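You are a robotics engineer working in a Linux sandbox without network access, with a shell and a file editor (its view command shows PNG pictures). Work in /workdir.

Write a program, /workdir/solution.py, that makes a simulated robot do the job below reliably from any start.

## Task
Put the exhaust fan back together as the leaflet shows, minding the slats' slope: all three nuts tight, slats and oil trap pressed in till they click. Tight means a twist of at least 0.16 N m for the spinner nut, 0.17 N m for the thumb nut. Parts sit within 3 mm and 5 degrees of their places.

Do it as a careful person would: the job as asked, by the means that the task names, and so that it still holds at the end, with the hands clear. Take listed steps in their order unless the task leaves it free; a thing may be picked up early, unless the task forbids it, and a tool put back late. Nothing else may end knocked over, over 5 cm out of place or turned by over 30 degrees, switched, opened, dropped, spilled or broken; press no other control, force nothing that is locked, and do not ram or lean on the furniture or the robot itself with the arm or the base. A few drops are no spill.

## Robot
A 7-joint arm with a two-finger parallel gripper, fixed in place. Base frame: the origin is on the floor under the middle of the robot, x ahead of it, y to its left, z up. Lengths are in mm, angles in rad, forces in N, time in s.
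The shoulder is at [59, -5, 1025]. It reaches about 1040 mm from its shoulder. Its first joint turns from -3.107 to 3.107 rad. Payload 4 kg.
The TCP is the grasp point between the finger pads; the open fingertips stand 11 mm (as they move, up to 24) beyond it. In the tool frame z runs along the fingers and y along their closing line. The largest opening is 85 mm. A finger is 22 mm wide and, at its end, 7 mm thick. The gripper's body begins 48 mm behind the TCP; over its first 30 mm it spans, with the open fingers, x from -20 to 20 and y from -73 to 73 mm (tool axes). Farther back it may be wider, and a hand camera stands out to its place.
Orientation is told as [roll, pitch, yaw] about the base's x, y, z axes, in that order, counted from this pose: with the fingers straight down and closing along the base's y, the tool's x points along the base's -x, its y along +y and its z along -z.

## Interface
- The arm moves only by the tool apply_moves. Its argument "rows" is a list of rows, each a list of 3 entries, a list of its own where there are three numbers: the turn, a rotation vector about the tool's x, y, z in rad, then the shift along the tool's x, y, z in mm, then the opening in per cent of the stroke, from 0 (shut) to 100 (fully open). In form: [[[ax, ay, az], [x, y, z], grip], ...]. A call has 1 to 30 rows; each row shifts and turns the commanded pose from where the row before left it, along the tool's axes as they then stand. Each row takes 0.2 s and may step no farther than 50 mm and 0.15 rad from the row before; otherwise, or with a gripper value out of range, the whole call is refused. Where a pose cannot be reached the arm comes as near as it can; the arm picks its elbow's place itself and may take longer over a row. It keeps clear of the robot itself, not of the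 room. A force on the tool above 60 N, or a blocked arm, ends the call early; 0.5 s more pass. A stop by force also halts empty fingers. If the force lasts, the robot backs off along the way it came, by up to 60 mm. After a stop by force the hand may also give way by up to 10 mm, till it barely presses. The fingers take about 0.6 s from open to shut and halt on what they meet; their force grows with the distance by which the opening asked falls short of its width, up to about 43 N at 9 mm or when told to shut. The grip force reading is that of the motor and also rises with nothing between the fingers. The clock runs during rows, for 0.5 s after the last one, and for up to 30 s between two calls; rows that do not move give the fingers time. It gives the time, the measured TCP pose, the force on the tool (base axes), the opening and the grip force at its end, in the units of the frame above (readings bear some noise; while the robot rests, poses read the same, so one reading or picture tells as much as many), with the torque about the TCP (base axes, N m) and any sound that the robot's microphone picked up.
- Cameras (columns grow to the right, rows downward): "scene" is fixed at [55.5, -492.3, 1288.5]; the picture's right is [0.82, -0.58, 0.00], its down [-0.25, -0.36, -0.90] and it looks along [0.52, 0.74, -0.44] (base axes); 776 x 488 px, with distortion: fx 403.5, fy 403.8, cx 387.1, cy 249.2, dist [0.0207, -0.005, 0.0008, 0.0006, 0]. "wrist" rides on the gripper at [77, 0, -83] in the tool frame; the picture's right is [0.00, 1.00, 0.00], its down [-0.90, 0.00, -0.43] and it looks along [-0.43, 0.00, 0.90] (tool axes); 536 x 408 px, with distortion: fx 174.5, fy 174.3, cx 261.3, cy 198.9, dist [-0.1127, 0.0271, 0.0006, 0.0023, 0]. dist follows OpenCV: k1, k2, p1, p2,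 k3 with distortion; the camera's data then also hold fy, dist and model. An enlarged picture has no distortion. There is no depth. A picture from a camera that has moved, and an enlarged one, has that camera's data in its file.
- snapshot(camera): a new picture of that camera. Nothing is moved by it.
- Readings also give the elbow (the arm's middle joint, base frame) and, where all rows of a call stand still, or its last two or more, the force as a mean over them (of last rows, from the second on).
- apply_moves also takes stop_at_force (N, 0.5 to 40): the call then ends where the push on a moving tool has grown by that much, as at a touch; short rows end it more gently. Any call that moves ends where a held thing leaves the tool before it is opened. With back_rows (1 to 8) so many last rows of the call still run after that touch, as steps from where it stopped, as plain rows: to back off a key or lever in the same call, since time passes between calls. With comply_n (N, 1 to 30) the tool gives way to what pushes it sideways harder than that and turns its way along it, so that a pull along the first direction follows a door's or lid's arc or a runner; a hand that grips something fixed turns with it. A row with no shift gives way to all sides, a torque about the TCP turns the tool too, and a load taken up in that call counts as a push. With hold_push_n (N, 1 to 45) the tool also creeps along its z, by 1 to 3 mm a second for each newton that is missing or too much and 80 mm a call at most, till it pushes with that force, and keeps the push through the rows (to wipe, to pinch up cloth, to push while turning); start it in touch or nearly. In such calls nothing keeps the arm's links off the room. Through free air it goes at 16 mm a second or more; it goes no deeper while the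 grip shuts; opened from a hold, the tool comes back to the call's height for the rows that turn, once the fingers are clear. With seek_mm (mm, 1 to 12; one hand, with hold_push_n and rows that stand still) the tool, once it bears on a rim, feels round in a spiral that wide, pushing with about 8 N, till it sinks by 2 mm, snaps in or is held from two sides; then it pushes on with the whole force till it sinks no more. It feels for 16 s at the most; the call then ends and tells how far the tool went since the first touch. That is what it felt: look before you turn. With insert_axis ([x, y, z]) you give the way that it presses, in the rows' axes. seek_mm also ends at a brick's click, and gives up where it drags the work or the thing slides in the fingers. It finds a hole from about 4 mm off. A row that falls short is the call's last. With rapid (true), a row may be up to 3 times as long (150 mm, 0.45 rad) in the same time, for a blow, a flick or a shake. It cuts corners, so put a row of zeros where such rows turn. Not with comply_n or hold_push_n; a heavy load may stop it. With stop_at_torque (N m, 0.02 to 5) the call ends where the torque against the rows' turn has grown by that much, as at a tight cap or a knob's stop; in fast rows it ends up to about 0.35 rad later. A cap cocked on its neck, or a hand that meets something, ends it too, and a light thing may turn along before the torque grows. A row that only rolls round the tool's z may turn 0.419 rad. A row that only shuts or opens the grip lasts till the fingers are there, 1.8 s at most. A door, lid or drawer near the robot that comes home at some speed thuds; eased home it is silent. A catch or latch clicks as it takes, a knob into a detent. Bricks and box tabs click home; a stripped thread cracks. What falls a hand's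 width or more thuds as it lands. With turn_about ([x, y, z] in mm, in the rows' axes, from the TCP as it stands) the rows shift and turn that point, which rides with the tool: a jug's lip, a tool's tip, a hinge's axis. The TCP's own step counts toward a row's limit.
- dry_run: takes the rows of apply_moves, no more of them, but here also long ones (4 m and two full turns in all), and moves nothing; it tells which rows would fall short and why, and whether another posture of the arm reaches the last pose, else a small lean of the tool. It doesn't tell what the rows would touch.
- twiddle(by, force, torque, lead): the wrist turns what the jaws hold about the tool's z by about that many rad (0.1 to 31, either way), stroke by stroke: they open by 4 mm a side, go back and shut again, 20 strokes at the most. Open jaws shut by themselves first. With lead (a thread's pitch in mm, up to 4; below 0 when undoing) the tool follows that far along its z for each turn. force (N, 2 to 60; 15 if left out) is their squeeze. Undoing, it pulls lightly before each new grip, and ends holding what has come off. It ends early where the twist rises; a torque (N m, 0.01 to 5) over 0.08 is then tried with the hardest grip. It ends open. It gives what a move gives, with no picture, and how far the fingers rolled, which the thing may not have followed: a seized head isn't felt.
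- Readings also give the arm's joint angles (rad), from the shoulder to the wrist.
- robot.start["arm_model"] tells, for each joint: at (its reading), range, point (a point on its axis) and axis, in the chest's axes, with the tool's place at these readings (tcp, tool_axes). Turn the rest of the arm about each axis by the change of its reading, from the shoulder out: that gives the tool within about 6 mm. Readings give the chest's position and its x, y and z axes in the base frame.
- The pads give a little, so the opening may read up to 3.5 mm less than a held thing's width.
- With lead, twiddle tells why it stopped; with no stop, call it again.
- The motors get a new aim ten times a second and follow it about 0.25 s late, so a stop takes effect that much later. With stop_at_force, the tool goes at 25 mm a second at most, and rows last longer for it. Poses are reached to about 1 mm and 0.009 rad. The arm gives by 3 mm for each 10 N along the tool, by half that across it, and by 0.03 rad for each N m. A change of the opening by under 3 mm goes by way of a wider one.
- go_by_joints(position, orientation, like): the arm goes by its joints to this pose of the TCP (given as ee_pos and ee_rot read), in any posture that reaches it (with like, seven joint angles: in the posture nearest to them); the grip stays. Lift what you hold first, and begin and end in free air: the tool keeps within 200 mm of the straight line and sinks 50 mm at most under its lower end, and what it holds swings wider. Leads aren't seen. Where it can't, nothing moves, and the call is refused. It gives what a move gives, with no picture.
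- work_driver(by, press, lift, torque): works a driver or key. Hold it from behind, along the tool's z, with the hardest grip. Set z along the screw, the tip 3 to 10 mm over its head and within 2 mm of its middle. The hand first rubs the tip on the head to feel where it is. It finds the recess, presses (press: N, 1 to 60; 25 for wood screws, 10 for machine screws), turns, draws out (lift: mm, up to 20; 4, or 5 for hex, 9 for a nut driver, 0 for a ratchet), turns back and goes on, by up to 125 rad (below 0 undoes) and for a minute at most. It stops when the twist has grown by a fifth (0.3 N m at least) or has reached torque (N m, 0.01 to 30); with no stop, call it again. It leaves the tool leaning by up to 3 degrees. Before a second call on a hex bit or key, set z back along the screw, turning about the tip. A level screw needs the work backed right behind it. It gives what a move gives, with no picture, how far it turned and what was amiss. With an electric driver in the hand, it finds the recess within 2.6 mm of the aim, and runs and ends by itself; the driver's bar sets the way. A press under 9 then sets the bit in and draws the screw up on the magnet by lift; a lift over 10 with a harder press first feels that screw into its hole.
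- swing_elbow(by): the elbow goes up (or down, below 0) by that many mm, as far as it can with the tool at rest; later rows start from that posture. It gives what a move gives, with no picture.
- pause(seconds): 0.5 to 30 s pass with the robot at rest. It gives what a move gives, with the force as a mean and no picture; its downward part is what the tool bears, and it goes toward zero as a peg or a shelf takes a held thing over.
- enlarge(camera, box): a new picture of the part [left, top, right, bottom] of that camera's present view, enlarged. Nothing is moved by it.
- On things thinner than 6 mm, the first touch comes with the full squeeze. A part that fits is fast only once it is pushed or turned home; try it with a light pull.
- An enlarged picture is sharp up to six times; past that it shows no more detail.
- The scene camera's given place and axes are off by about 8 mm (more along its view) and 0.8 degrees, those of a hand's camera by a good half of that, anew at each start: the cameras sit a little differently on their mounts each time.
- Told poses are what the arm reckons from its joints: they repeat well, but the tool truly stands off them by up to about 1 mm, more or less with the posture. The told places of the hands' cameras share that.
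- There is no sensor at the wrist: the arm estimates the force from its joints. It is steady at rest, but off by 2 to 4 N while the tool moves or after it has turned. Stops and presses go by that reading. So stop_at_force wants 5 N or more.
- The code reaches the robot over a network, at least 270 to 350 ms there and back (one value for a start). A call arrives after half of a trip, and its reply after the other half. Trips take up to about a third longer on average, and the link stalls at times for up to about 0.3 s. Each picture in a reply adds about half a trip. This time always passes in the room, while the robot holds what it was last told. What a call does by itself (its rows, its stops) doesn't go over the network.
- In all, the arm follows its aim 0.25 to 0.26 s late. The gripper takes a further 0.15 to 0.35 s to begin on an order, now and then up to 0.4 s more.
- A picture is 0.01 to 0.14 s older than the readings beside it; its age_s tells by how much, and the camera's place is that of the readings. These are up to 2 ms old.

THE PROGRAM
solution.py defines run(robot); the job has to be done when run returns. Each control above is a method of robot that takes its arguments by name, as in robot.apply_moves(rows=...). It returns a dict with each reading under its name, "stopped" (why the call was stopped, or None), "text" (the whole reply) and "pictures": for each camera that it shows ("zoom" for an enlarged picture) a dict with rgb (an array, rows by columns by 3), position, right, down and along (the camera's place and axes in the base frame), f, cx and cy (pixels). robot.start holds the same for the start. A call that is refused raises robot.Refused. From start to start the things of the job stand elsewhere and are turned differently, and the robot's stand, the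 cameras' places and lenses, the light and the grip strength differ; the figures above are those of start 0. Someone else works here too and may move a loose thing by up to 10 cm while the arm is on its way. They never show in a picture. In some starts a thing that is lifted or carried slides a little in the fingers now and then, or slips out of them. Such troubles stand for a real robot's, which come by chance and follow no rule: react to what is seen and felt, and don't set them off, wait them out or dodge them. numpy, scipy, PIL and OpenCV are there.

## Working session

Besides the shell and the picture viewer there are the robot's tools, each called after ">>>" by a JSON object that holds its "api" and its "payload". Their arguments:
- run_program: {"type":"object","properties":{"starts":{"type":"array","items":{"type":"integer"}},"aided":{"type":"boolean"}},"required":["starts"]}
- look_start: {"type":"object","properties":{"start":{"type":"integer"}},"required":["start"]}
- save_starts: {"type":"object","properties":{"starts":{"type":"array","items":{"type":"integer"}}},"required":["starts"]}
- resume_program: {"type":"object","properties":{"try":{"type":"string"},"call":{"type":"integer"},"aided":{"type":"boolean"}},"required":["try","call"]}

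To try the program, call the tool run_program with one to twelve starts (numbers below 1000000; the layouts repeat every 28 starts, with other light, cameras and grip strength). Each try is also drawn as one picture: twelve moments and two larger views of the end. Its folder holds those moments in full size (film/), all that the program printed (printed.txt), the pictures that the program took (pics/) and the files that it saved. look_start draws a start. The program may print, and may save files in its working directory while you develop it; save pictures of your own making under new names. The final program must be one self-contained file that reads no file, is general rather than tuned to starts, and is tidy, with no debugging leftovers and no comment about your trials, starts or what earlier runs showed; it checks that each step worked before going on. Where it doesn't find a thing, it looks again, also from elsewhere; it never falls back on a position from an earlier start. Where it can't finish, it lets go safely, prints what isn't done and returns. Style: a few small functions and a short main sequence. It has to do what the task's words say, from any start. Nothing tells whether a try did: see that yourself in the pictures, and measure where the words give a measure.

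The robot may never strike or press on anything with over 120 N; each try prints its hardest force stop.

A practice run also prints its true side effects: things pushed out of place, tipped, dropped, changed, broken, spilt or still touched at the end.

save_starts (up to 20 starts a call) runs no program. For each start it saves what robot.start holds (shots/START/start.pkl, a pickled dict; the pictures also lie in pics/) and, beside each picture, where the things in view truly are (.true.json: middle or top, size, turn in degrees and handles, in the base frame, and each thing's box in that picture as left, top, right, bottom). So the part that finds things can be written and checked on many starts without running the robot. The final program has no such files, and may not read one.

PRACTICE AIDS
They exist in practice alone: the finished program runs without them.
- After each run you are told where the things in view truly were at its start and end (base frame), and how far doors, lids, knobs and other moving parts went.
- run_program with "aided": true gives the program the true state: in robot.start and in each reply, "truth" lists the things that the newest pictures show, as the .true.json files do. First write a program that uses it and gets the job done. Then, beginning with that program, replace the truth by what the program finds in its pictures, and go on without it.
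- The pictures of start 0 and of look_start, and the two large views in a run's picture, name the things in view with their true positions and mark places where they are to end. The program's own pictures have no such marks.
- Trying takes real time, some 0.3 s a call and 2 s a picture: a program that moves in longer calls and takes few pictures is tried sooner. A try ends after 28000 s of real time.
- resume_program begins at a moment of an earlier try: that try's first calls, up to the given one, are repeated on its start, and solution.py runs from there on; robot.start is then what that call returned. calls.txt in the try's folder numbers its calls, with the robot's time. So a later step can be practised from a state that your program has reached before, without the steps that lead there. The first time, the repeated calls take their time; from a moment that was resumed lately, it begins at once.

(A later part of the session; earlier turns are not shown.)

```bash
cd /workdir && cat src/f_plan.py src/g_job.py
```

```text
# ---------------------------------------------------------------- choosing a grip

Grip = namedtuple("Grip", "tool width spare cost")
UPPER_HAND = [block(32, 26, -125, -68, x=72, gap=8), block(64, 48, -260, -140, x=16, gap=12)]
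YAWS = np.arange(24) * pi / 12


def pinch(width, tip, yaw, lean=0.0, spare=12.0, cost=0.0):
    """A grip in the part's frame, turned by yaw: the fingertips are at tip, and the tool leans about its closing
    line. The fingers come in wider by spare."""
    tool = turn(z=yaw) @ shift(*tip) @ turn(y=-lean) @ DOWN @ shift(z=-fingertip(width))
    return Grip(tool, width, spare, cost + 2 * abs(lean))


def either_way(grips):
    return grips + [grip._replace(tool=grip.tool @ turn(z=pi), cost=grip.cost + 0.1) for grip in grips]


def round_grips(width, low, most_lean, offset=5.0):
    """Grips from all sides, with the lowest corner of a fingertip that high over the part's foot."""
    return [pinch(width, (offset * min(1, 4 * lean), 0, low + 11 * np.sin(lean)), yaw, lean)
            for lean in np.arange(0, most_lean, 0.1) for yaw in YAWS]


def slat_grips():
    """Along the middle block with the tips clear of the blade, across that block, or on the blade itself."""
    along = [pinch(12, (-3, 0, 18.5 + 10.2 * np.cos(lean) - 11 * np.sin(lean)), pi / 2, lean,
                   cost=3 * abs(lean - 0.3) - 2 * lean) for lean in (0, 0.15, 0.3, 0.45, 0.6, 0.75)]
    across = [pinch(19.5, (0, 0, 27), 0, lean, spare=7, cost=0.6) for lean in (0, -0.15, 0.15, -0.3, 0.3)]
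    blade = [Grip(shift(x, 0, 18.2) @ turn(x=0.75 - pi / 2) @ pinch(2.2, (0, 0, 2), 0).tool, 2.2, 6, 3) for x in (-20, 20)]
    return either_way(along + across + blade)


GRIPS = {
    SPACER: round_grips(22, 2.0, 0.85),
    ROTOR: round_grips(36, 16, 0.55),
    WASHER: round_grips(25.5, 0.3, 0.75, offset=6),
    SPINNER: round_grips(31, 3.0, 0.85),
    FRAME: either_way([pinch(width, (0, 105 - width / 2, 2.5 + 11 * abs(np.sin(lean))), yaw, lean, 9, cost)
                       for width, yaw, cost in ((27, pi / 2, 0), (27, -pi / 2, 0), (22, 0, 0), (22, pi, 0.3))
                       for lean in np.arange(-0.4, 0.45, 0.1)]),
    THUMB_NUT: round_grips(24.5, 3.0, 0.85),
    SLAT: slat_grips(),
    TRAP: either_way([pinch(width, (depth * np.sin(lean), 0, 39.5 - depth * np.cos(lean)), yaw + flip, lean, spare)
                      for width, depth, yaw, spare in ((56, 5, pi / 2, 14), (27, 5, 0, 10))
                      for flip in (0, pi) for lean in np.arange(0, 0.95, 0.1)]),
}


def clearance(tool, opening, obstacles, table):
    """The least distance from the hand to the obstacles, each (shape, pose), and from its body to the table."""
    hand = gripper(round(opening)) + UPPER_HAND
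    outline = np.concatenate([solid.edges[:, 0] for solid in hand])
    gaps = [apply(tool, outline[outline[:, 2] < -10])[:, 2].min() - table - 8]
    for shape, pose in obstacles:
        between = inv(pose) @ tool
        points = apply(between, outline)
        points = points[norm(points - shape.middle, axis=1) < shape.radius + 40]
        if len(points):
            hull = apply(inv(between), shape.hull)
            gaps += [solid.distance(points).min() for solid in shape.solids]
            gaps += [solid.distance(hull).min() for solid in hand]
    return min(gaps)


def unevenness(shape, pose, grip, views):
    """How much the views show of edges, such as a tray's rim, right under the fingers."""
    inner, tip = grip.width / 2, fingertip(grip.width)
    points = apply(pose @ grip.tool, [(x, side * (inner + y), tip) for side in (-1, 1) for x in np.linspace(-11, 11, 9)
                                      for y in np.linspace(3, 9 + grip.spare / 2, 6)])
    points = points[points[:, 2] < apply(pose, shape.hull)[:, 2].min() + 14]
    strengths = [0.0]
    for view in views if len(points) else []:
        seen = points[~shape.hides(pose, points, place(view.camera), margin=2.0)]
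        if len(seen):
            strengths.append(np.mean(norm(sample(view.grain, view.pixels(seen)[None])[0], axis=1) ** 2))
    return sum(strengths) / len(views)


def free_grips(shape, pose, views, obstacles, table):
    """Yields the grips that the arm can take on the part as it lies, the best first."""
    rated = []
    for grip in GRIPS[shape]:
        tool, wide = pose @ grip.tool, (grip.width + grip.spare) / 2 + 7.5
        corners = apply(tool, [(x, y, fingertip(grip.width)) for x in (-11, 11) for y in (-wide, wide)])
        if (tool[2, 2] < -0.55 and corners[:, 2].min() > apply(pose, shape.hull)[:, 2].min() - 0.5
                and reachable(tool) and reachable(raised(tool, 25))):
            gap = clearance(tool, grip.width + grip.spare, obstacles, table)
            if gap > 1:
                rated.append((grip.cost + 0.1 * abs(spin(tool)) + 3 * (1 + tool[2, 2]) + 2 / min(gap, 8)
                              + 8 * shape.rounded * abs(tool[2, 1]) + 12 * unevenness(shape, pose, grip, views), grip))
    return [grip for _, grip in sorted(rated, key=lambda pair: pair[0])]


# ---------------------------------------------------------------- finding things

CARRY = 200.0


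class Bench:
    """What is known of the work: the housing's pose, the loose and the fitted parts, the part in the hand
    (its shape, and the tool's pose in its frame), and places that have been cleared (pose, half width)."""

    def __init__(self, robot):
        self.arm = Arm(robot)
        self.eye = Eye(self.arm)
        self.fan, self.held = None, None
        self.loose, self.fitted, self.clearings, self.surveys = {}, [], [], 0

    @property
    def table(self):
        return self.fan[2, 3]

    def assembly(self):
        return [(HOUSING, self.fan)] + [(shape, self.fan @ seat) for shape, seat in self.fitted]

    def missing(self, step):
        return len(step.seats) - sum(shape is step.shape for shape, _ in self.fitted)

    def obstacles(self):
        return self.assembly() + [(shape, pose) for shape, found in self.loose.items()
                                  for score, pose in found if score > 0.55]

    def travel(self, tool):
        self.arm.travel(tool, self.table + CARRY)

    def views(self, point, height, half, slants=((0, 0),), yaw=0.0, screens=()):
        """Pictures of the point, one from each slant."""
        views = []
        for tool in self.eye.vantages(point, height, slants, yaw):
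            self.arm.travel(tool, tool[2, 3] if self.fan is None else self.table + CARRY - 30)
            views.append(self.eye.look(point, half, screens))
        return views


def find_housing(bench):
    """Finds the housing, and calibrates the hand camera's mount and colours on it."""
    bench.arm.untwist(SHOULDER[2] + 80)
    for ahead in (0.15, 0.7, -0.4, 1.2, -0.9):
        point = apply(shift(*SHOULDER) @ turn(z=ahead), [590, 0, -285])
        rough = [pair for view in bench.views(point, 480, 300) for pair in sightings(HOUSING, view, point[2])]
        for _, pose in distinct(HOUSING, rough, count=1):
            views = [view for yaw, ahead, left in ((-1.5, 0.45, 0), (0, 0, 0.5), (1.5, 0.45, 0)) for view in
                     bench.views(apply(pose, [0, 0, FLANGE]), 240, 145, [(ahead, left), (-ahead, -left)], yaw)]
            for reaches in ((16, 12, 8, 6, 4, 3), (3, 2, 1, 0.5, 0.5)):
                pose = best([refine(HOUSING, pose @ turn(z=k * pi / 2), views, [9, 9, 9, 0, 0, 0.1], reaches[:2])
                             for k in range(4)])[1]
                score, pose = refine(HOUSING, pose, views, [9, 9, 9, 0, 0, 0.1], reaches, [5, 5, 5, 0.02, 0.02, 0.02])
            if score > 0.75:
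                white = np.median([view.colours(view.pixels(apply(pose, HOUSING.core))[None]) for view in views],
                                  axis=(0, 1, 2))
                bench.fan, bench.eye.white = pose, white / white[1]
                return
            bench.eye.mount = bench.eye.told
    raise Trouble("the housing is not to be seen")


def survey(bench):
    """Looks over the table round the housing, each time from other places, and notes where parts seem to lie."""
    middle = shift(*place(bench.fan)) @ turn(z=bearing(place(bench.fan)))
    forward, left = ((0, 0), (50, 110), (-50, -110))[bench.surveys % 3]
    bench.surveys += 1
    views = [view for x, side in ((100, -1), (-160, 1)) for y in range(-440, 441, 220)
             for view in bench.views(apply(middle, [x + forward, side * y + left, 0]), 420, 205)]
    fan = block(105, 105, 0, FLANGE + 40 * (len(bench.fitted) > 4)).at(bench.fan)
    for step in STEPS:
        shape, count = step.shape, bench.missing(step)
        found = [(score, pose) for view in views if count for score, pose in sightings(shape, view, bench.table)
                 if not fan.hides(apply(pose, [shape.middle]), place(view.camera))[0]]
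        bench.loose[shape] = distinct(shape, found, count + 2, distance=25)


def inspect(bench, shape, rough):
    """Looks closely, from both sides, where a part was sighted; gives its pose, or None, and the views."""
    point = apply(rough, shape.middle)
    across = 0.0 if shape.rounded or shape is FRAME else np.arctan2(rough[1, 0], rough[0, 0]) - bearing(point)
    slant = apply(turn(z=across), [0.2, 0.45, 0] if shape is TRAP else [0, 0.35, 0])[:2]
    views = bench.views(point, 270, 0.9 * shape.radius + 35, [slant, -slant], screens=bench.assembly())
    found = identify(shape, views, bench.table) if views else []
    found.sort(key=lambda pair: norm(apply(pair[1], shape.middle) - point))
    if not found:
        return None, views
    unseen = [(score, pose) for score, pose in bench.loose[shape]
              if all(norm(apply(pose, shape.middle) - apply(other, shape.middle)) > 25 for _, other in found)]
    bench.loose[shape] = found[1:] + unseen
    return found[0][1], views


def locate(bench, shape):
    """The pose of a loose part of this shape, upright ones first, and the views that show it."""
    for _ in range(4):
        while bench.loose.get(shape):
            bench.loose[shape].sort(key=lambda pair: pair[0] + 0.2 * pair[1][2, 2])
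            pose, views = inspect(bench, shape, bench.loose[shape].pop()[1])
            if pose is not None and shape.rounded and pose[2, 2] < 0.999:
                pose = pose @ turn(z=np.arctan2(pose[2, 1], pose[2, 0]))
            if pose is not None:
                return pose, views
        survey(bench)
    raise Trouble(f"no {shape.name} is to be seen")


def track(bench, step, seat):
    """Measures the housing's pose anew from where the hand is, by the edges nearest to the seat."""
    shape, offset = step.landmark, shift(z=FLANGE + 0.4) if step.landmark is FRAME else np.eye(4)
    screens = [pair for pair in bench.assembly()[1:] if pair[0] is not shape]
    if bench.held:
        screens.append((step.shape, bench.arm.pose @ inv(bench.held.tool)))
    point, half = (place(seat) * [1, 1, 0] + [0, 0, FLANGE], 45) if shape is POCKET else ([0, 0, FLANGE], 130)
    view = bench.eye.look(apply(bench.fan, point), half, screens)
    spread = [2, 2, 0.1, 0, 0, 0.002] if shape is POCKET else [2, 2, 1, 0, 0, 0.02]
    score, pose = refine(shape, bench.fan @ offset, [view], spread, (3, 2, 1, 0.5, 0.5)[shape is POCKET:])
    if score < 0.45:
        raise Trouble("the housing is not where it was")
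    bench.fan = pose @ inv(offset)


def height_on(bench, step, seat, views):
    """How high over its seat the views show a part, or None if there is none."""
    score, pose = best([refine(step.shape, raised(bench.fan @ seat, rise), views, [0.3, 0.3, 2, 0.01, 0.01, 0.003])
                        for rise in np.arange(0, step.depth + 3, 3)])
    return pose[2, 3] - (bench.fan @ seat)[2, 3] if score > 0.4 else None


# ---------------------------------------------------------------- handling

def arrival(bench, shape, grip, pose, depth=20.0, slack=0.0):
    """The pose, turned if the part is round, at which this grip can lower it from that depth above; or None.
    The hand may have to let go that slack short of it."""
    poses = [pose @ turn(z=yaw) for yaw in (YAWS if shape.rounded else [0])]
    for pose in sorted(poses, key=lambda pose: abs(spin(pose @ grip.tool))):
        tool = pose @ grip.tool
        if (tool[2, 2] < -0.55 and reachable(tool) and reachable(raised(tool, depth + 10))
                and clearance(raised(tool, slack), grip.width + 5, bench.obstacles(), bench.table) > -0.5):
            return pose
    return None


def fitting_grip(bench, step, seats, pose, views=()):
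    """A grip that takes the part from this pose right into one of the seats, and that seat; or None."""
    grips = free_grips(step.shape, pose, views, bench.obstacles(), bench.table)
    for seat in sorted(seats, key=lambda seat: -norm(place(bench.fan @ seat) - SHOULDER)):
        for grip in grips[:40]:
            if grip.width > 5 and arrival(bench, step.shape, grip, bench.fan @ seat, step.depth, step.slack) is not None:
                return grip, seat
    return None


def resting_places(bench, shape):
    """Upright poses for the part inside the cleared places, those at an easy reach first."""
    poses = []
    for clearing, half in bench.clearings:
        options = [shift(x * half, y * half) @ turn(z=yaw) for x in (-0.5, 0, 0.5) for y in (-0.5, 0, 0.5)
                   for yaw in YAWS[:1 if shape.rounded else None:3]]
        poses += [clearing @ option for option in options if abs(apply(option, shape.hull)[:, :2]).max() < half]
    return sorted(poses, key=lambda pose: abs(norm((place(pose) - SHOULDER)[:2]) - 560))


def turning_grip(bench, step, seats, pose, views):
    """A grip with which the part can be stood up where a fitting grip can be taken, and that pose."""
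    grips = free_grips(step.shape, pose, views, bench.obstacles(), bench.table)
    for grip in grips[:20]:
        for rest in resting_places(bench, step.shape):
            rest = arrival(bench, step.shape, grip, rest)
            if rest is not None and fitting_grip(bench, step, seats, rest):
                return grip, rest
    raise Trouble(f"the {step.shape.name} can't be gripped where it lies")


def look_in_hand(bench, shape, spread, reaches):
    """Measures how the part sits in the fingers; gives the score and the part's pose in the tool frame."""
    pose = inv(bench.held.tool)
    view = bench.eye.look(apply(bench.arm.pose @ pose, shape.middle), 0.8 * shape.radius + 16)
    view.tool = np.eye(4)
    return refine(shape, pose, [view], spread, reaches)


def pick(bench, shape, pose, views, grip):
    arm = bench.arm
    arm.width = grip.width + grip.spare
    bench.travel(pose @ grip.tool @ shift(z=-40))
    view = bench.eye.look(apply(pose, shape.middle), 0.9 * shape.radius + 20, bench.assembly())
    if len(view.visible(shape, pose)) > 20 and refine(shape, pose, [view], [1, 1, 1, 0, 0, 0.01])[0] < 0.4:
        raise Trouble(f"the {shape.name} is no longer where it was")
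    pose = refine(shape, pose, [*views, view], [1, 1, 1, 0, 0, 0.01 * (not shape.rounded)])[1]
    tool = pose @ grip.tool
    blocked = arm.feel(tool @ shift(z=-12), 20, step=5)
    if shape is WASHER and not blocked:
        arm.feel(tool @ shift(z=5), 8, step=1.5)
        sunk = place(inv(tool) @ arm.pose)[2] + fingertip(arm.opening) - fingertip(grip.width)
        arm.follow([tool @ shift(z=sunk - 0.2)])
    elif not blocked:
        arm.feel(tool, 15)
    if place(inv(tool) @ arm.pose)[2] < -2.5:
        raise Trouble(f"the fingers don't get down round the {shape.name}")
    arm.jaws(0)
    if not max(0.3, grip.width - 4) < arm.opening < grip.width + 3:
        raise Trouble(f"the fingers missed the {shape.name}")
    bench.held = grip._replace(tool=inv(pose) @ arm.pose)
    roll = 0.03 * (not shape.rounded)
    bench.held = grip._replace(tool=inv(look_in_hand(bench, shape, [0.5, 1, 0.05, roll, 0.003, roll], (2, 1, 0.5, 0.3))[1]))
    if pose[2, 2] > 0.999 and shape in (ROTOR, FRAME):
        bench.clearings.append((pose, 100 if shape is FRAME else 45))
    arm.move(raised(arm.pose, 30), step=8)


def release(bench):
    """Opens the fingers and draws them back."""
    bench.arm.jaws(min(STROKE, bench.arm.opening + (bench.held.spare if bench.held else 8)))
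    bench.held = None
    bench.arm.move(bench.arm.pose @ shift(z=-40), step=10)


def put_down(bench, pose):
    tool = pose @ bench.held.tool
    bench.travel(raised(tool, 15))
    bench.arm.feel(raised(tool, -1.5), 10)
    release(bench)


def fetch(bench, step, seats):
    """Picks a part up so that it can go into one of the seats; gives that seat."""
    for _ in range(3):
        pose, views = locate(bench, step.shape)
        choice = fitting_grip(bench, step, seats, pose, views)
        grip, goal = choice or turning_grip(bench, step, seats, pose, views)
        pick(bench, step.shape, pose, views, grip)
        if choice:
            return goal
        put_down(bench, goal)
    raise Trouble(f"the {step.shape.name} won't stand up")


def line_up(bench, step, seat):
    """Brings the held part just over its seat, by sight; gives the tool's pose for the seated part."""
    def seated():
        pose = arrival(bench, step.shape, bench.held, bench.fan @ seat, step.depth - 6, step.slack + 2)
        if pose is None:
            raise Trouble(f"the {step.shape.name} can't be fitted as it is held")
        return pose @ bench.held.tool

    bench.travel(raised(seated(), step.depth + 14))
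    score, pose = look_in_hand(bench, step.shape, [0.5, 0.5, 0.5, 0.03, 0.03, 0.03 * (not step.shape.rounded)], (3, 2, 1, 0.5, 0.3))
    track(bench, step, seat)
    tool = seated()
    bench.arm.move(raised(tool, step.depth + 3), step=4, within=0.45)
    return tool


def insert(bench, step, seat):
    """Lowers the held part into its seat, feeling for the way in if it meets a rim."""
    arm = bench.arm
    for _ in range(3):
        tool = line_up(bench, step, seat)
        short = next((rise for rise in np.arange(0, step.slack)
                      if clearance(raised(tool, rise), bench.held.width + 8, bench.assembly(), bench.table) > 1.5), step.slack)
        arm.sounds = ""
        arm.feel(raised(tool, max(step.depth - 8, short - 3)), 10, step=1.5)
        if arm.pose[2, 3] - tool[2, 3] > max(step.depth - 3, short + 1.5):
            arm.follow([], rest=5, hold_push_n=8, seek_mm=3, insert_axis=(-arm.pose[2, :3]).tolist())
            tool = raised(arm.pose, tool[2, 3] - arm.pose[2, 3])
        if arm.pose[2, 3] - tool[2, 3] < max(step.depth - 3, short + 1.5):
            arm.feel(raised(tool, short - 3), 15)
        if arm.pose[2, 3] - tool[2, 3] < short + 1.5:
            return
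        arm.move(raised(tool, step.depth + 10), step=5)
    raise Trouble(f"the {step.shape.name} doesn't go in")


# ---------------------------------------------------------------- fastening

TIGHT = 0.25


def stroke_range(nut, grip):
    """The yaws round the nut's axis through which the tool can go in one clockwise stroke."""
    centre = -spin(nut @ grip.tool)
    yaws = centre + np.arange(24, -25, -1) * 0.1
    bad = [k for k, yaw in enumerate(yaws) if not reachable(nut @ turn(z=yaw) @ grip.tool)]
    return yaws[max([k + 1 for k in bad if k <= 24], default=0):min([k for k in bad if k >= 24], default=49)]


def screw(bench, step, seat):
    """Screws a nut down stroke by stroke, till it bears a twist of TIGHT."""
    arm, nut = bench.arm, bench.fan @ seat
    pitch = 1.25 if step.shape is SPINNER else 1.0
    upright = max(GRIPS[step.shape][::len(YAWS)], key=lambda grip: len(stroke_range(raised(nut, 10), grip)) - 4 * grip.cost)
    grip = bench.held or upright
    rise = (arm.pose @ inv(grip.tool))[2, 3] - nut[2, 3] - 1
    bench.held = None

    def tool(yaw, rise):
        return raised(nut, max(rise, 0)) @ turn(z=yaw) @ grip.tool

    snug, turned = False, 0.0
    while turned < 2 * pi * (step.depth + 4) / pitch:
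        yaws = stroke_range(raised(nut, 10), grip)
        now = spin(arm.pose) - spin(nut @ grip.tool)
        pace = 1 if grip.cost else 4
        roll(arm, [tool(yaw, rise) for yaw in yaws[yaws > now][::pace][::-1]] or [tool(yaws[0], rise)])
        arm.jaws(0)
        yaws = yaws[0] - np.arange(1, 20) * 0.02 if snug else yaws[::min(pace, 3)]
        stopped = roll(arm, [tool(yaw, rise - (yaws[0] - yaw) * pitch / (2 * pi)) for yaw in yaws], stop_at_torque=TIGHT + 0.05)
        stroke = yaws[0] - spin(arm.pose) + spin(nut @ grip.tool)
        rise, turned, twist = rise - stroke * pitch / (2 * pi), turned + stroke + 0.1, arm.twist
        arm.jaws(grip.width + 8)
        twist -= arm.twist
        if snug and twist > TIGHT:
            return
        snug, grip = twist > 0.12 or stopped and twist > 0.06, upright
    raise Trouble(f"the {step.shape.name} doesn't get tight")


def roll(arm, poses, **options):
    """Follows poses round a nut. Long turns go in rows of their own, since only a pure roll may be that quick."""
    rows = [arm.pose]
    for pose in poses:
        twist = rotvec(inv(rows[-1]) @ pose)
        rows += [rows[-1] @ turn(z=twist[2])] if 0.14 < abs(twist[2]) < 0.415 and norm(twist[:2]) < 0.02 else way(rows[-1], pose, 10)
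    return arm.follow(rows[1:] + poses[-1:], rest=1, **options)


def press(bench, step, seat):
    """Presses on the part with shut fingers till it clicks, unless it has clicked already."""
    arm = bench.arm
    if bench.held:
        release(bench)
    if "snap" in arm.sounds:
        return
    top = raised(bench.fan @ seat, 2 * step.shape.middle[2])
    tools = [shift(*place(top)) @ pinch(0, (8 * bool(lean), 0, 11 * np.sin(lean)), bearing(place(top)), lean).tool
             for lean in np.arange(0, 0.75, 0.1)]
    tool = next((tool for tool in tools if reachable(raised(tool, 20))), tools[-1])
    arm.jaws(0)
    arm.move(raised(tool, 25))
    for depth in (3, 7, 11):
        arm.feel(raised(tool, -depth), 35)
        if "snap" in arm.sounds:
            break
    arm.move(raised(tool, 30), step=10)


def check(bench, step, seat):
    """Looks whether the part sits in its place."""
    track(bench, step, seat)
    view = bench.eye.look(apply(bench.fan @ seat, step.shape.middle), 0.9 * step.shape.radius + 20)
    height = height_on(bench, step, seat, [view])
    if height is None or height > 2:
        raise Trouble(f"the {step.shape.name} is not seen in its place")


# ---------------------------------------------------------------- the job

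# A part goes down by depth from where it first meets the fan, and may be let go slack short of its seat.
Step = namedtuple("Step", "shape seats depth slack landmark fasten")
STEPS = [Step(SPACER, [shift(z=33.7)], 50, 25, HOUSING, None),
         Step(ROTOR, [shift(z=43.7)], 40, 0, HOUSING, None),
         Step(WASHER, [shift(z=69.7)], 14, 5, HOUSING, None),
         Step(SPINNER, [shift(z=73.7)], 10, 0, HOUSING, screw),
         Step(FRAME, [shift(z=84.4)], 27, 0, HOUSING, None),
         Step(THUMB_NUT, [shift(*stud, 100.3) for stud in STUDS], 11, 0, FRAME, screw),
         Step(SLAT, [shift(0, y, 92.4) for y in SLOTS], 8, 0, FRAME, press),
         Step(TRAP, [shift(0, POCKET_Y, 49.3)], 35, 22, POCKET, press)]
```

```bash
cd /workdir && cat dev/mk.sh dev/devlib.py dev/off.py dev/e8.py dev/lay.py dev/mont.py; ls runs; ls shots | head -40
```

```text
#!/bin/sh
cd /workdir; cat src/[a-e]_*.py dev/devlib.py dev/$1.py > solution.py

import pickle, time
np.set_printoptions(precision=2, suppress=True, linewidth=200)
STD = {'text','t','ee_pos','ee_rot','wrist_force','torque','opening','finger_force','joint angles','elbow','chest position','chest axes','truth','pictures','mean force'}
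def extra(r):
    return [l for l in r['text'].split('\n') if l.split(':')[0] not in STD and not l.startswith('joints allow')]
def say(arm, tag):
    r = arm.reply
    print(tag, r['t'], r['ee_pos'], r['ee_rot'], 'F', arm.force, 'T', r['torque'], 'op', r['opening'], r['finger_force'], extra(r))
def truth(r, name):
    return [t for t in r['truth'] if t['name'] == name]
def tt(r, name):
    return [(t['centre'], t['yaw'], t['tilt']) for t in truth(r, name)]
def tool_at(p, yaw, tilt=0.0):
    return shift(*p) @ turn(z=yaw) @ turn(y=-tilt) @ DOWN
MOUNT = np.array([[0,-0.9026,-0.4304,77],[1,0,0,0],[0,-0.4304,0.9026,-83],[0,0,0,1.]])
def shot(arm, name, target, half):
    c = apply(inv(arm.pose @ MOUNT), target); w = dict(f=174.5,cx=261,cy=199)
    x, y = c[:2] / c[2]; r2 = x*x+y*y; g = 1 - .1127*r2 + .0271*r2*r2
    u, v = 174.5*x*g + 261, 174.5*y*g + 199
    hh = max(34, half * 174.5 / c[2]); hw = hh * 536 / 408
    r = arm.robot.enlarge(camera='wrist', box=[int(max(0,u - hw)), int(max(0,v - hh)), int(min(536,u + hw)), int(min(408,v + hh))])
    pic = r['pictures']['zoom']
    cv2.imwrite(name + '.png', pic['rgb'][:, :, ::-1])
    pickle.dump({k: v for k, v in pic.items() if k != 'rgb'} | {'tool': arm.pose, 'opening': arm.opening}, open(name + '.pkl', 'wb'))
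    return r
class Rec:
    "records every reply, for replay"
    def __init__(s, robot):
        s.r = robot; s.start = robot.start; s.Refused = robot.Refused; s.f = open('log.pkl', 'wb'); s.n = 0; s.last = robot.start
        pickle.dump(('start', {}, robot.start), s.f)
    def __getattr__(s, name):
        def call(**kw):
            r = getattr(s.r, name)(**kw); s.n += 1; s.last = r
            pickle.dump((name, kw, r), s.f); s.f.flush()
            return r
        return call
def cam_at(eye, target, dist, yaw, pitch=0.0, tilt=0.0, side=0.0):
    "tool with that yaw and tilt; the target is seen pitch toward the tool's -x and side toward its y"
    T = turn(z=yaw) @ turn(y=-tilt) @ DOWN
    d = apply(turn(z=yaw), [-np.tan(pitch), np.tan(side), -1]); d /= norm(d)
    return shift(*np.array(target) - d * dist - apply(T, place(eye.mount))) @ T
def keep(view, name, robot):
    pickle.dump((robot.last['pictures']['zoom'], view.eye.told, view.eye.mount, view.eye.arm.opening), open(name + '.pkl', 'wb'))
    return view
H24 = shift(583.86,130.76,740.25)@turn(z=np.radians(-90.357))
def pick(a, p, yaw, w, tipz, name, tilt=0, gap=16):
    a.width = w + gap
    T = tool_at([*p, tipz], yaw, tilt) @ shift(z=-fingertip(w))
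    a.travel(raised(T,40), 900); a.move(raised(T,40))
    a.move(T, step=5); say(a, name+' down')
    a.jaws(0); say(a, name+' grip')
    a.move(raised(a.pose, 50),step=10); say(a, name+' up')
def settle(a,T):
    for i in range(4):
        a.move(T); d=difference(a.pose,T)
        if norm(d[:2])<0.3 and abs(d[5])<0.003: break
import os
os.environ['OMP_NUM_THREADS']=os.environ['OPENBLAS_NUM_THREADS']='1'
import glob,pickle,sys,os,time
for f in sorted(glob.glob('/workdir/src/[a-z]_*.py')): exec(compile(open(f).read(),f,'exec'))
from scipy.optimize import least_squares
np.set_printoptions(precision=2,suppress=True,linewidth=200)
class E0: pass
WH={}
KIND={'shaft spacer':SPACER,'fibre washer':WASHER,'fan rotor':ROTOR,'spinner nut':SPINNER,'thumb nut':THUMB_NUT,'louvre slat':SLAT,'oil trap':TRAP,'louvre frame':FRAME}
def kept(path):
    pic,told,mount,op=pickle.load(open(path+'.pkl','rb')); e=E0(); e.told=told; e.mount=mount
    c=os.path.dirname(path)+'/cal.pkl'
    e.white=np.array([1,1,.92])
    if os.path.exists(c):
        H,_,e.mount=pickle.load(open(c,'rb'))
        if c not in WH:
            v=View(e,pickle.load(open(os.path.dirname(path)+'/cal2.pkl','rb'))[0],op); W=np.median(v.colours(v.pixels(apply(H,HOUSING.core))[None])[0],0); WH[c]=W/W[1]
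        e.white=WH[c]
    return View(e,pic,op)
def draw(view,items,label='',gain=1.0):
    im=np.ascontiguousarray(np.clip(view.image[:,:,::-1]*gain,0,255).astype(np.uint8))
    for k,(shape,pose) in enumerate(items):
        E=shape.seen_from(pose,place(view.camera)); E=E[view.shows(E[:,0])]
        for u in view.pixels(E[:,0]): cv2.circle(im,tuple((u*16).astype(int)),10,[(0,255,0),(0,0,255),(255,255,0),(255,0,255)][k%4],-1,cv2.LINE_AA,4)
    im=cv2.copyMakeBorder(im,0,max(0,410-im.shape[0]),0,max(0,538-im.shape[1]),0)[:410,:538].copy()
    cv2.putText(im,label,(3,16),0,0.55,(0,255,255),1,cv2.LINE_AA)
    return im
def sheet(ims,out='/workdir/view/a.png',cols=3,scale=1.0):
    ims=list(ims)
    while len(ims)%cols: ims.append(0*ims[0])
    m=np.vstack([np.hstack(ims[i:i+cols]) for i in range(0,len(ims),cols)])
    cv2.imwrite(out,cv2.resize(m,None,fx=scale,fy=scale,interpolation=cv2.INTER_AREA))
def log(run):
    out=[]
    with open(f'/workdir/runs/{run}/log.pkl','rb') as f:
        while True:
            try: out.append(pickle.load(f))
            except Exception: return out
exec(open('/workdir/dev/lay.py').read())
S15=(0,3,5,6,10,12,19,22,23,24,25,27)
def tpose(t): return shift(*t['centre'][:2],t['foot_top_z'][0])@turn(z=np.radians(t['yaw']))
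def closeups(s,name=None,run='015'):
    D=f'/workdir/runs/{run}_start{s}/'
    for i,t in enumerate(pickle.load(open(D+'things.pkl','rb'))):
        fs=sorted(glob.glob(D+f'p{i}_?.pkl'))
        if fs and (name is None or name in t['name']): yield t,[kept(f[:-4]) for f in fs]
def survey15(s,run='015'): return [kept(f[:-4]) for f in sorted(glob.glob(f'/workdir/runs/{run}_start{s}/sv?.pkl'))]
def crop(v,sh,P,label,size=190):
    im=draw(v,[]); c=v.pixels(apply(P,sh.middle)); r=max(30,sh.radius*1.3*v.focal/norm(place(P)-place(v.camera))); k=size/2/r
    M=np.array([[k,0,size/2-k*c[0]],[0,k,size/2-k*c[1]]]); im=cv2.warpAffine(im,M,(size,size))
    for u in v.pixels(sh.seen_from(P,place(v.camera))[:,0]): cv2.circle(im,tuple(((M@[*u,1])*16).astype(int)),8,(0,255,0),-1,cv2.LINE_AA,4)
    cv2.putText(im,label,(3,14),0,0.45,(0,255,255),1,cv2.LINE_AA); return im
def viewpoint(eye, point, distance, outward=0.0, side=0.0, yaw=0.0, aside=0.1):
    for more in np.arange(0, 0.8, 0.05):
        frame = turn(z=bearing(point)) @ turn(y=-more) @ turn(z=yaw)
        sight = apply(frame, [np.tan(outward), np.tan(side), -1])
        tool = frame @ turn(y=-outward - aside) @ DOWN
        tool = shift(*point - distance * sight / norm(sight) - apply(tool, place(eye.mount))) @ tool
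        if reachable(tool):
            return tool
def run(robot):
    t0=time.time()
    robot = Rec(robot); a = Arm(robot); eye = Eye(a)
    p=np.array([640,0,740.])
    a.move(viewpoint(eye,p,480)); keep(eye.look(p,400),'wide',robot)
    h = truth(robot.start,'fan housing')[0]
    H = shift(*h['centre'][:2],740) @ turn(z=np.radians(h['yaw'])) @ shift(y=14.5)
    c = apply(H,[0,0,FLANGE]); b = bearing(c)
    views=[]
    for k,(o,s,y) in enumerate([(0.45,0,-1.57),(-0.45,0,-1.57),(0,0.5,0),(0,-0.5,0),(0.45,0,1.57),(-0.45,0,1.57)]):
        T=viewpoint(eye,c,260,o,s,y)
        if T is None: print('no',k); continue
        a.move(T); views.append(keep(eye.look(c,135),f'cal{k}',robot))
        if extra(a.reply): print(k,extra(a.reply))
    H0=H
    H,s=refine(HOUSING,H,views,[9,9,9,0,0,.1],(6,4,2,1,.5,.5),[5,5,5,.02,.02,.02])
    print('H',difference(H,H0),round(s,2),place(inv(eye.told)@eye.mount),rotvec(inv(eye.told)@eye.mount)*1000)
    pickle.dump((H,eye.told,eye.mount),open('cal.pkl','wb'))
    st=[(-160,y) for y in (440,220,0,-220,-440)]+[(100,y) for y in (-440,-220,0,220,440)]
    things={}
    for k,(x,y) in enumerate(st):
        p=apply(shift(*place(H))@turn(z=b),[x,y,0])
        a.move(viewpoint(eye,p,420)); keep(eye.look(p,205),f'sv{k}',robot)
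        for t in robot.last['truth']: things[(t['name'],tuple(np.round(np.array(t['centre'])/8)))]=t
        if extra(a.reply): print(k,extra(a.reply))
    things=sorted(things.values(),key=lambda t:-bearing(t['centre']))
    pickle.dump(things,open('things.pkl','wb'))
    for i,t in enumerate(things):
        if any(w in t['name'] for w in ('tray','leaflet','housing','cloth')) or max(t['size'])>215: continue
        p=np.array(t['centre']); half=max(t['size'])*0.55+30
        for k,(o,s) in enumerate([(0,-0.45),(0.4,0),(0,0.45)]):
            T=viewpoint(eye,p,280,o,s)
            if T is None: print('no',t['name'],k); continue
            a.move(T); keep(eye.look(p,half),f'p{i}_{k}',robot)
            if extra(a.reply): print(k,extra(a.reply))
    print('t',a.reply['t'],'real',round(t0%10000),round(time.time()%10000))
import json, numpy as np
def layout(s):
    seen={}
    for cam in ('scene','wrist'):
        for t in json.load(open(f'/workdir/shots/{s%28}/pics/000_{cam}.true.json'))['things']:
            seen[(t['name'],tuple(t['centre']))]=t
    return list(seen.values())
import sys
from PIL import Image, ImageDraw
out,cols=sys.argv[1],int(sys.argv[2]); fs=sys.argv[3:]
sc=1.0
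if fs[0].startswith('x'): sc=float(fs[0][1:]); fs=fs[1:]
ims=[Image.open(f).convert('RGB') for f in fs]
ims=[i.resize((int(i.width*sc),int(i.height*sc)),Image.LANCZOS) for i in ims]
w=max(i.width for i in ims);h=max(i.height for i in ims)
m=Image.new('RGB',(w*cols,h*((len(ims)+cols-1)//cols)))
for k,i in enumerate(ims):
    ImageDraw.Draw(i).text((3,3),fs[k].split('/')[-1][:-4],fill=(255,255,0))
    m.paste(i,((k%cols)*w,(k//cols)*h))
m.save(out)
003_start6
004_start0
005_start0
006_start0
007_start0
008_start0
009_start24
010_start24
011_start24
012_start24
013_start24
014_start22
014_start24
014_start5
014_start7
015_start0
015_start10
015_start12
015_start19
015_start22
015_start23
015_start24
015_start25
015_start27
015_start3
015_start5
015_start6
0
1
10
11
12
13
14
15
16
17
18
19
2
20
21
22
23
24
25
26
27
3
4
5
6
7
8
9
```

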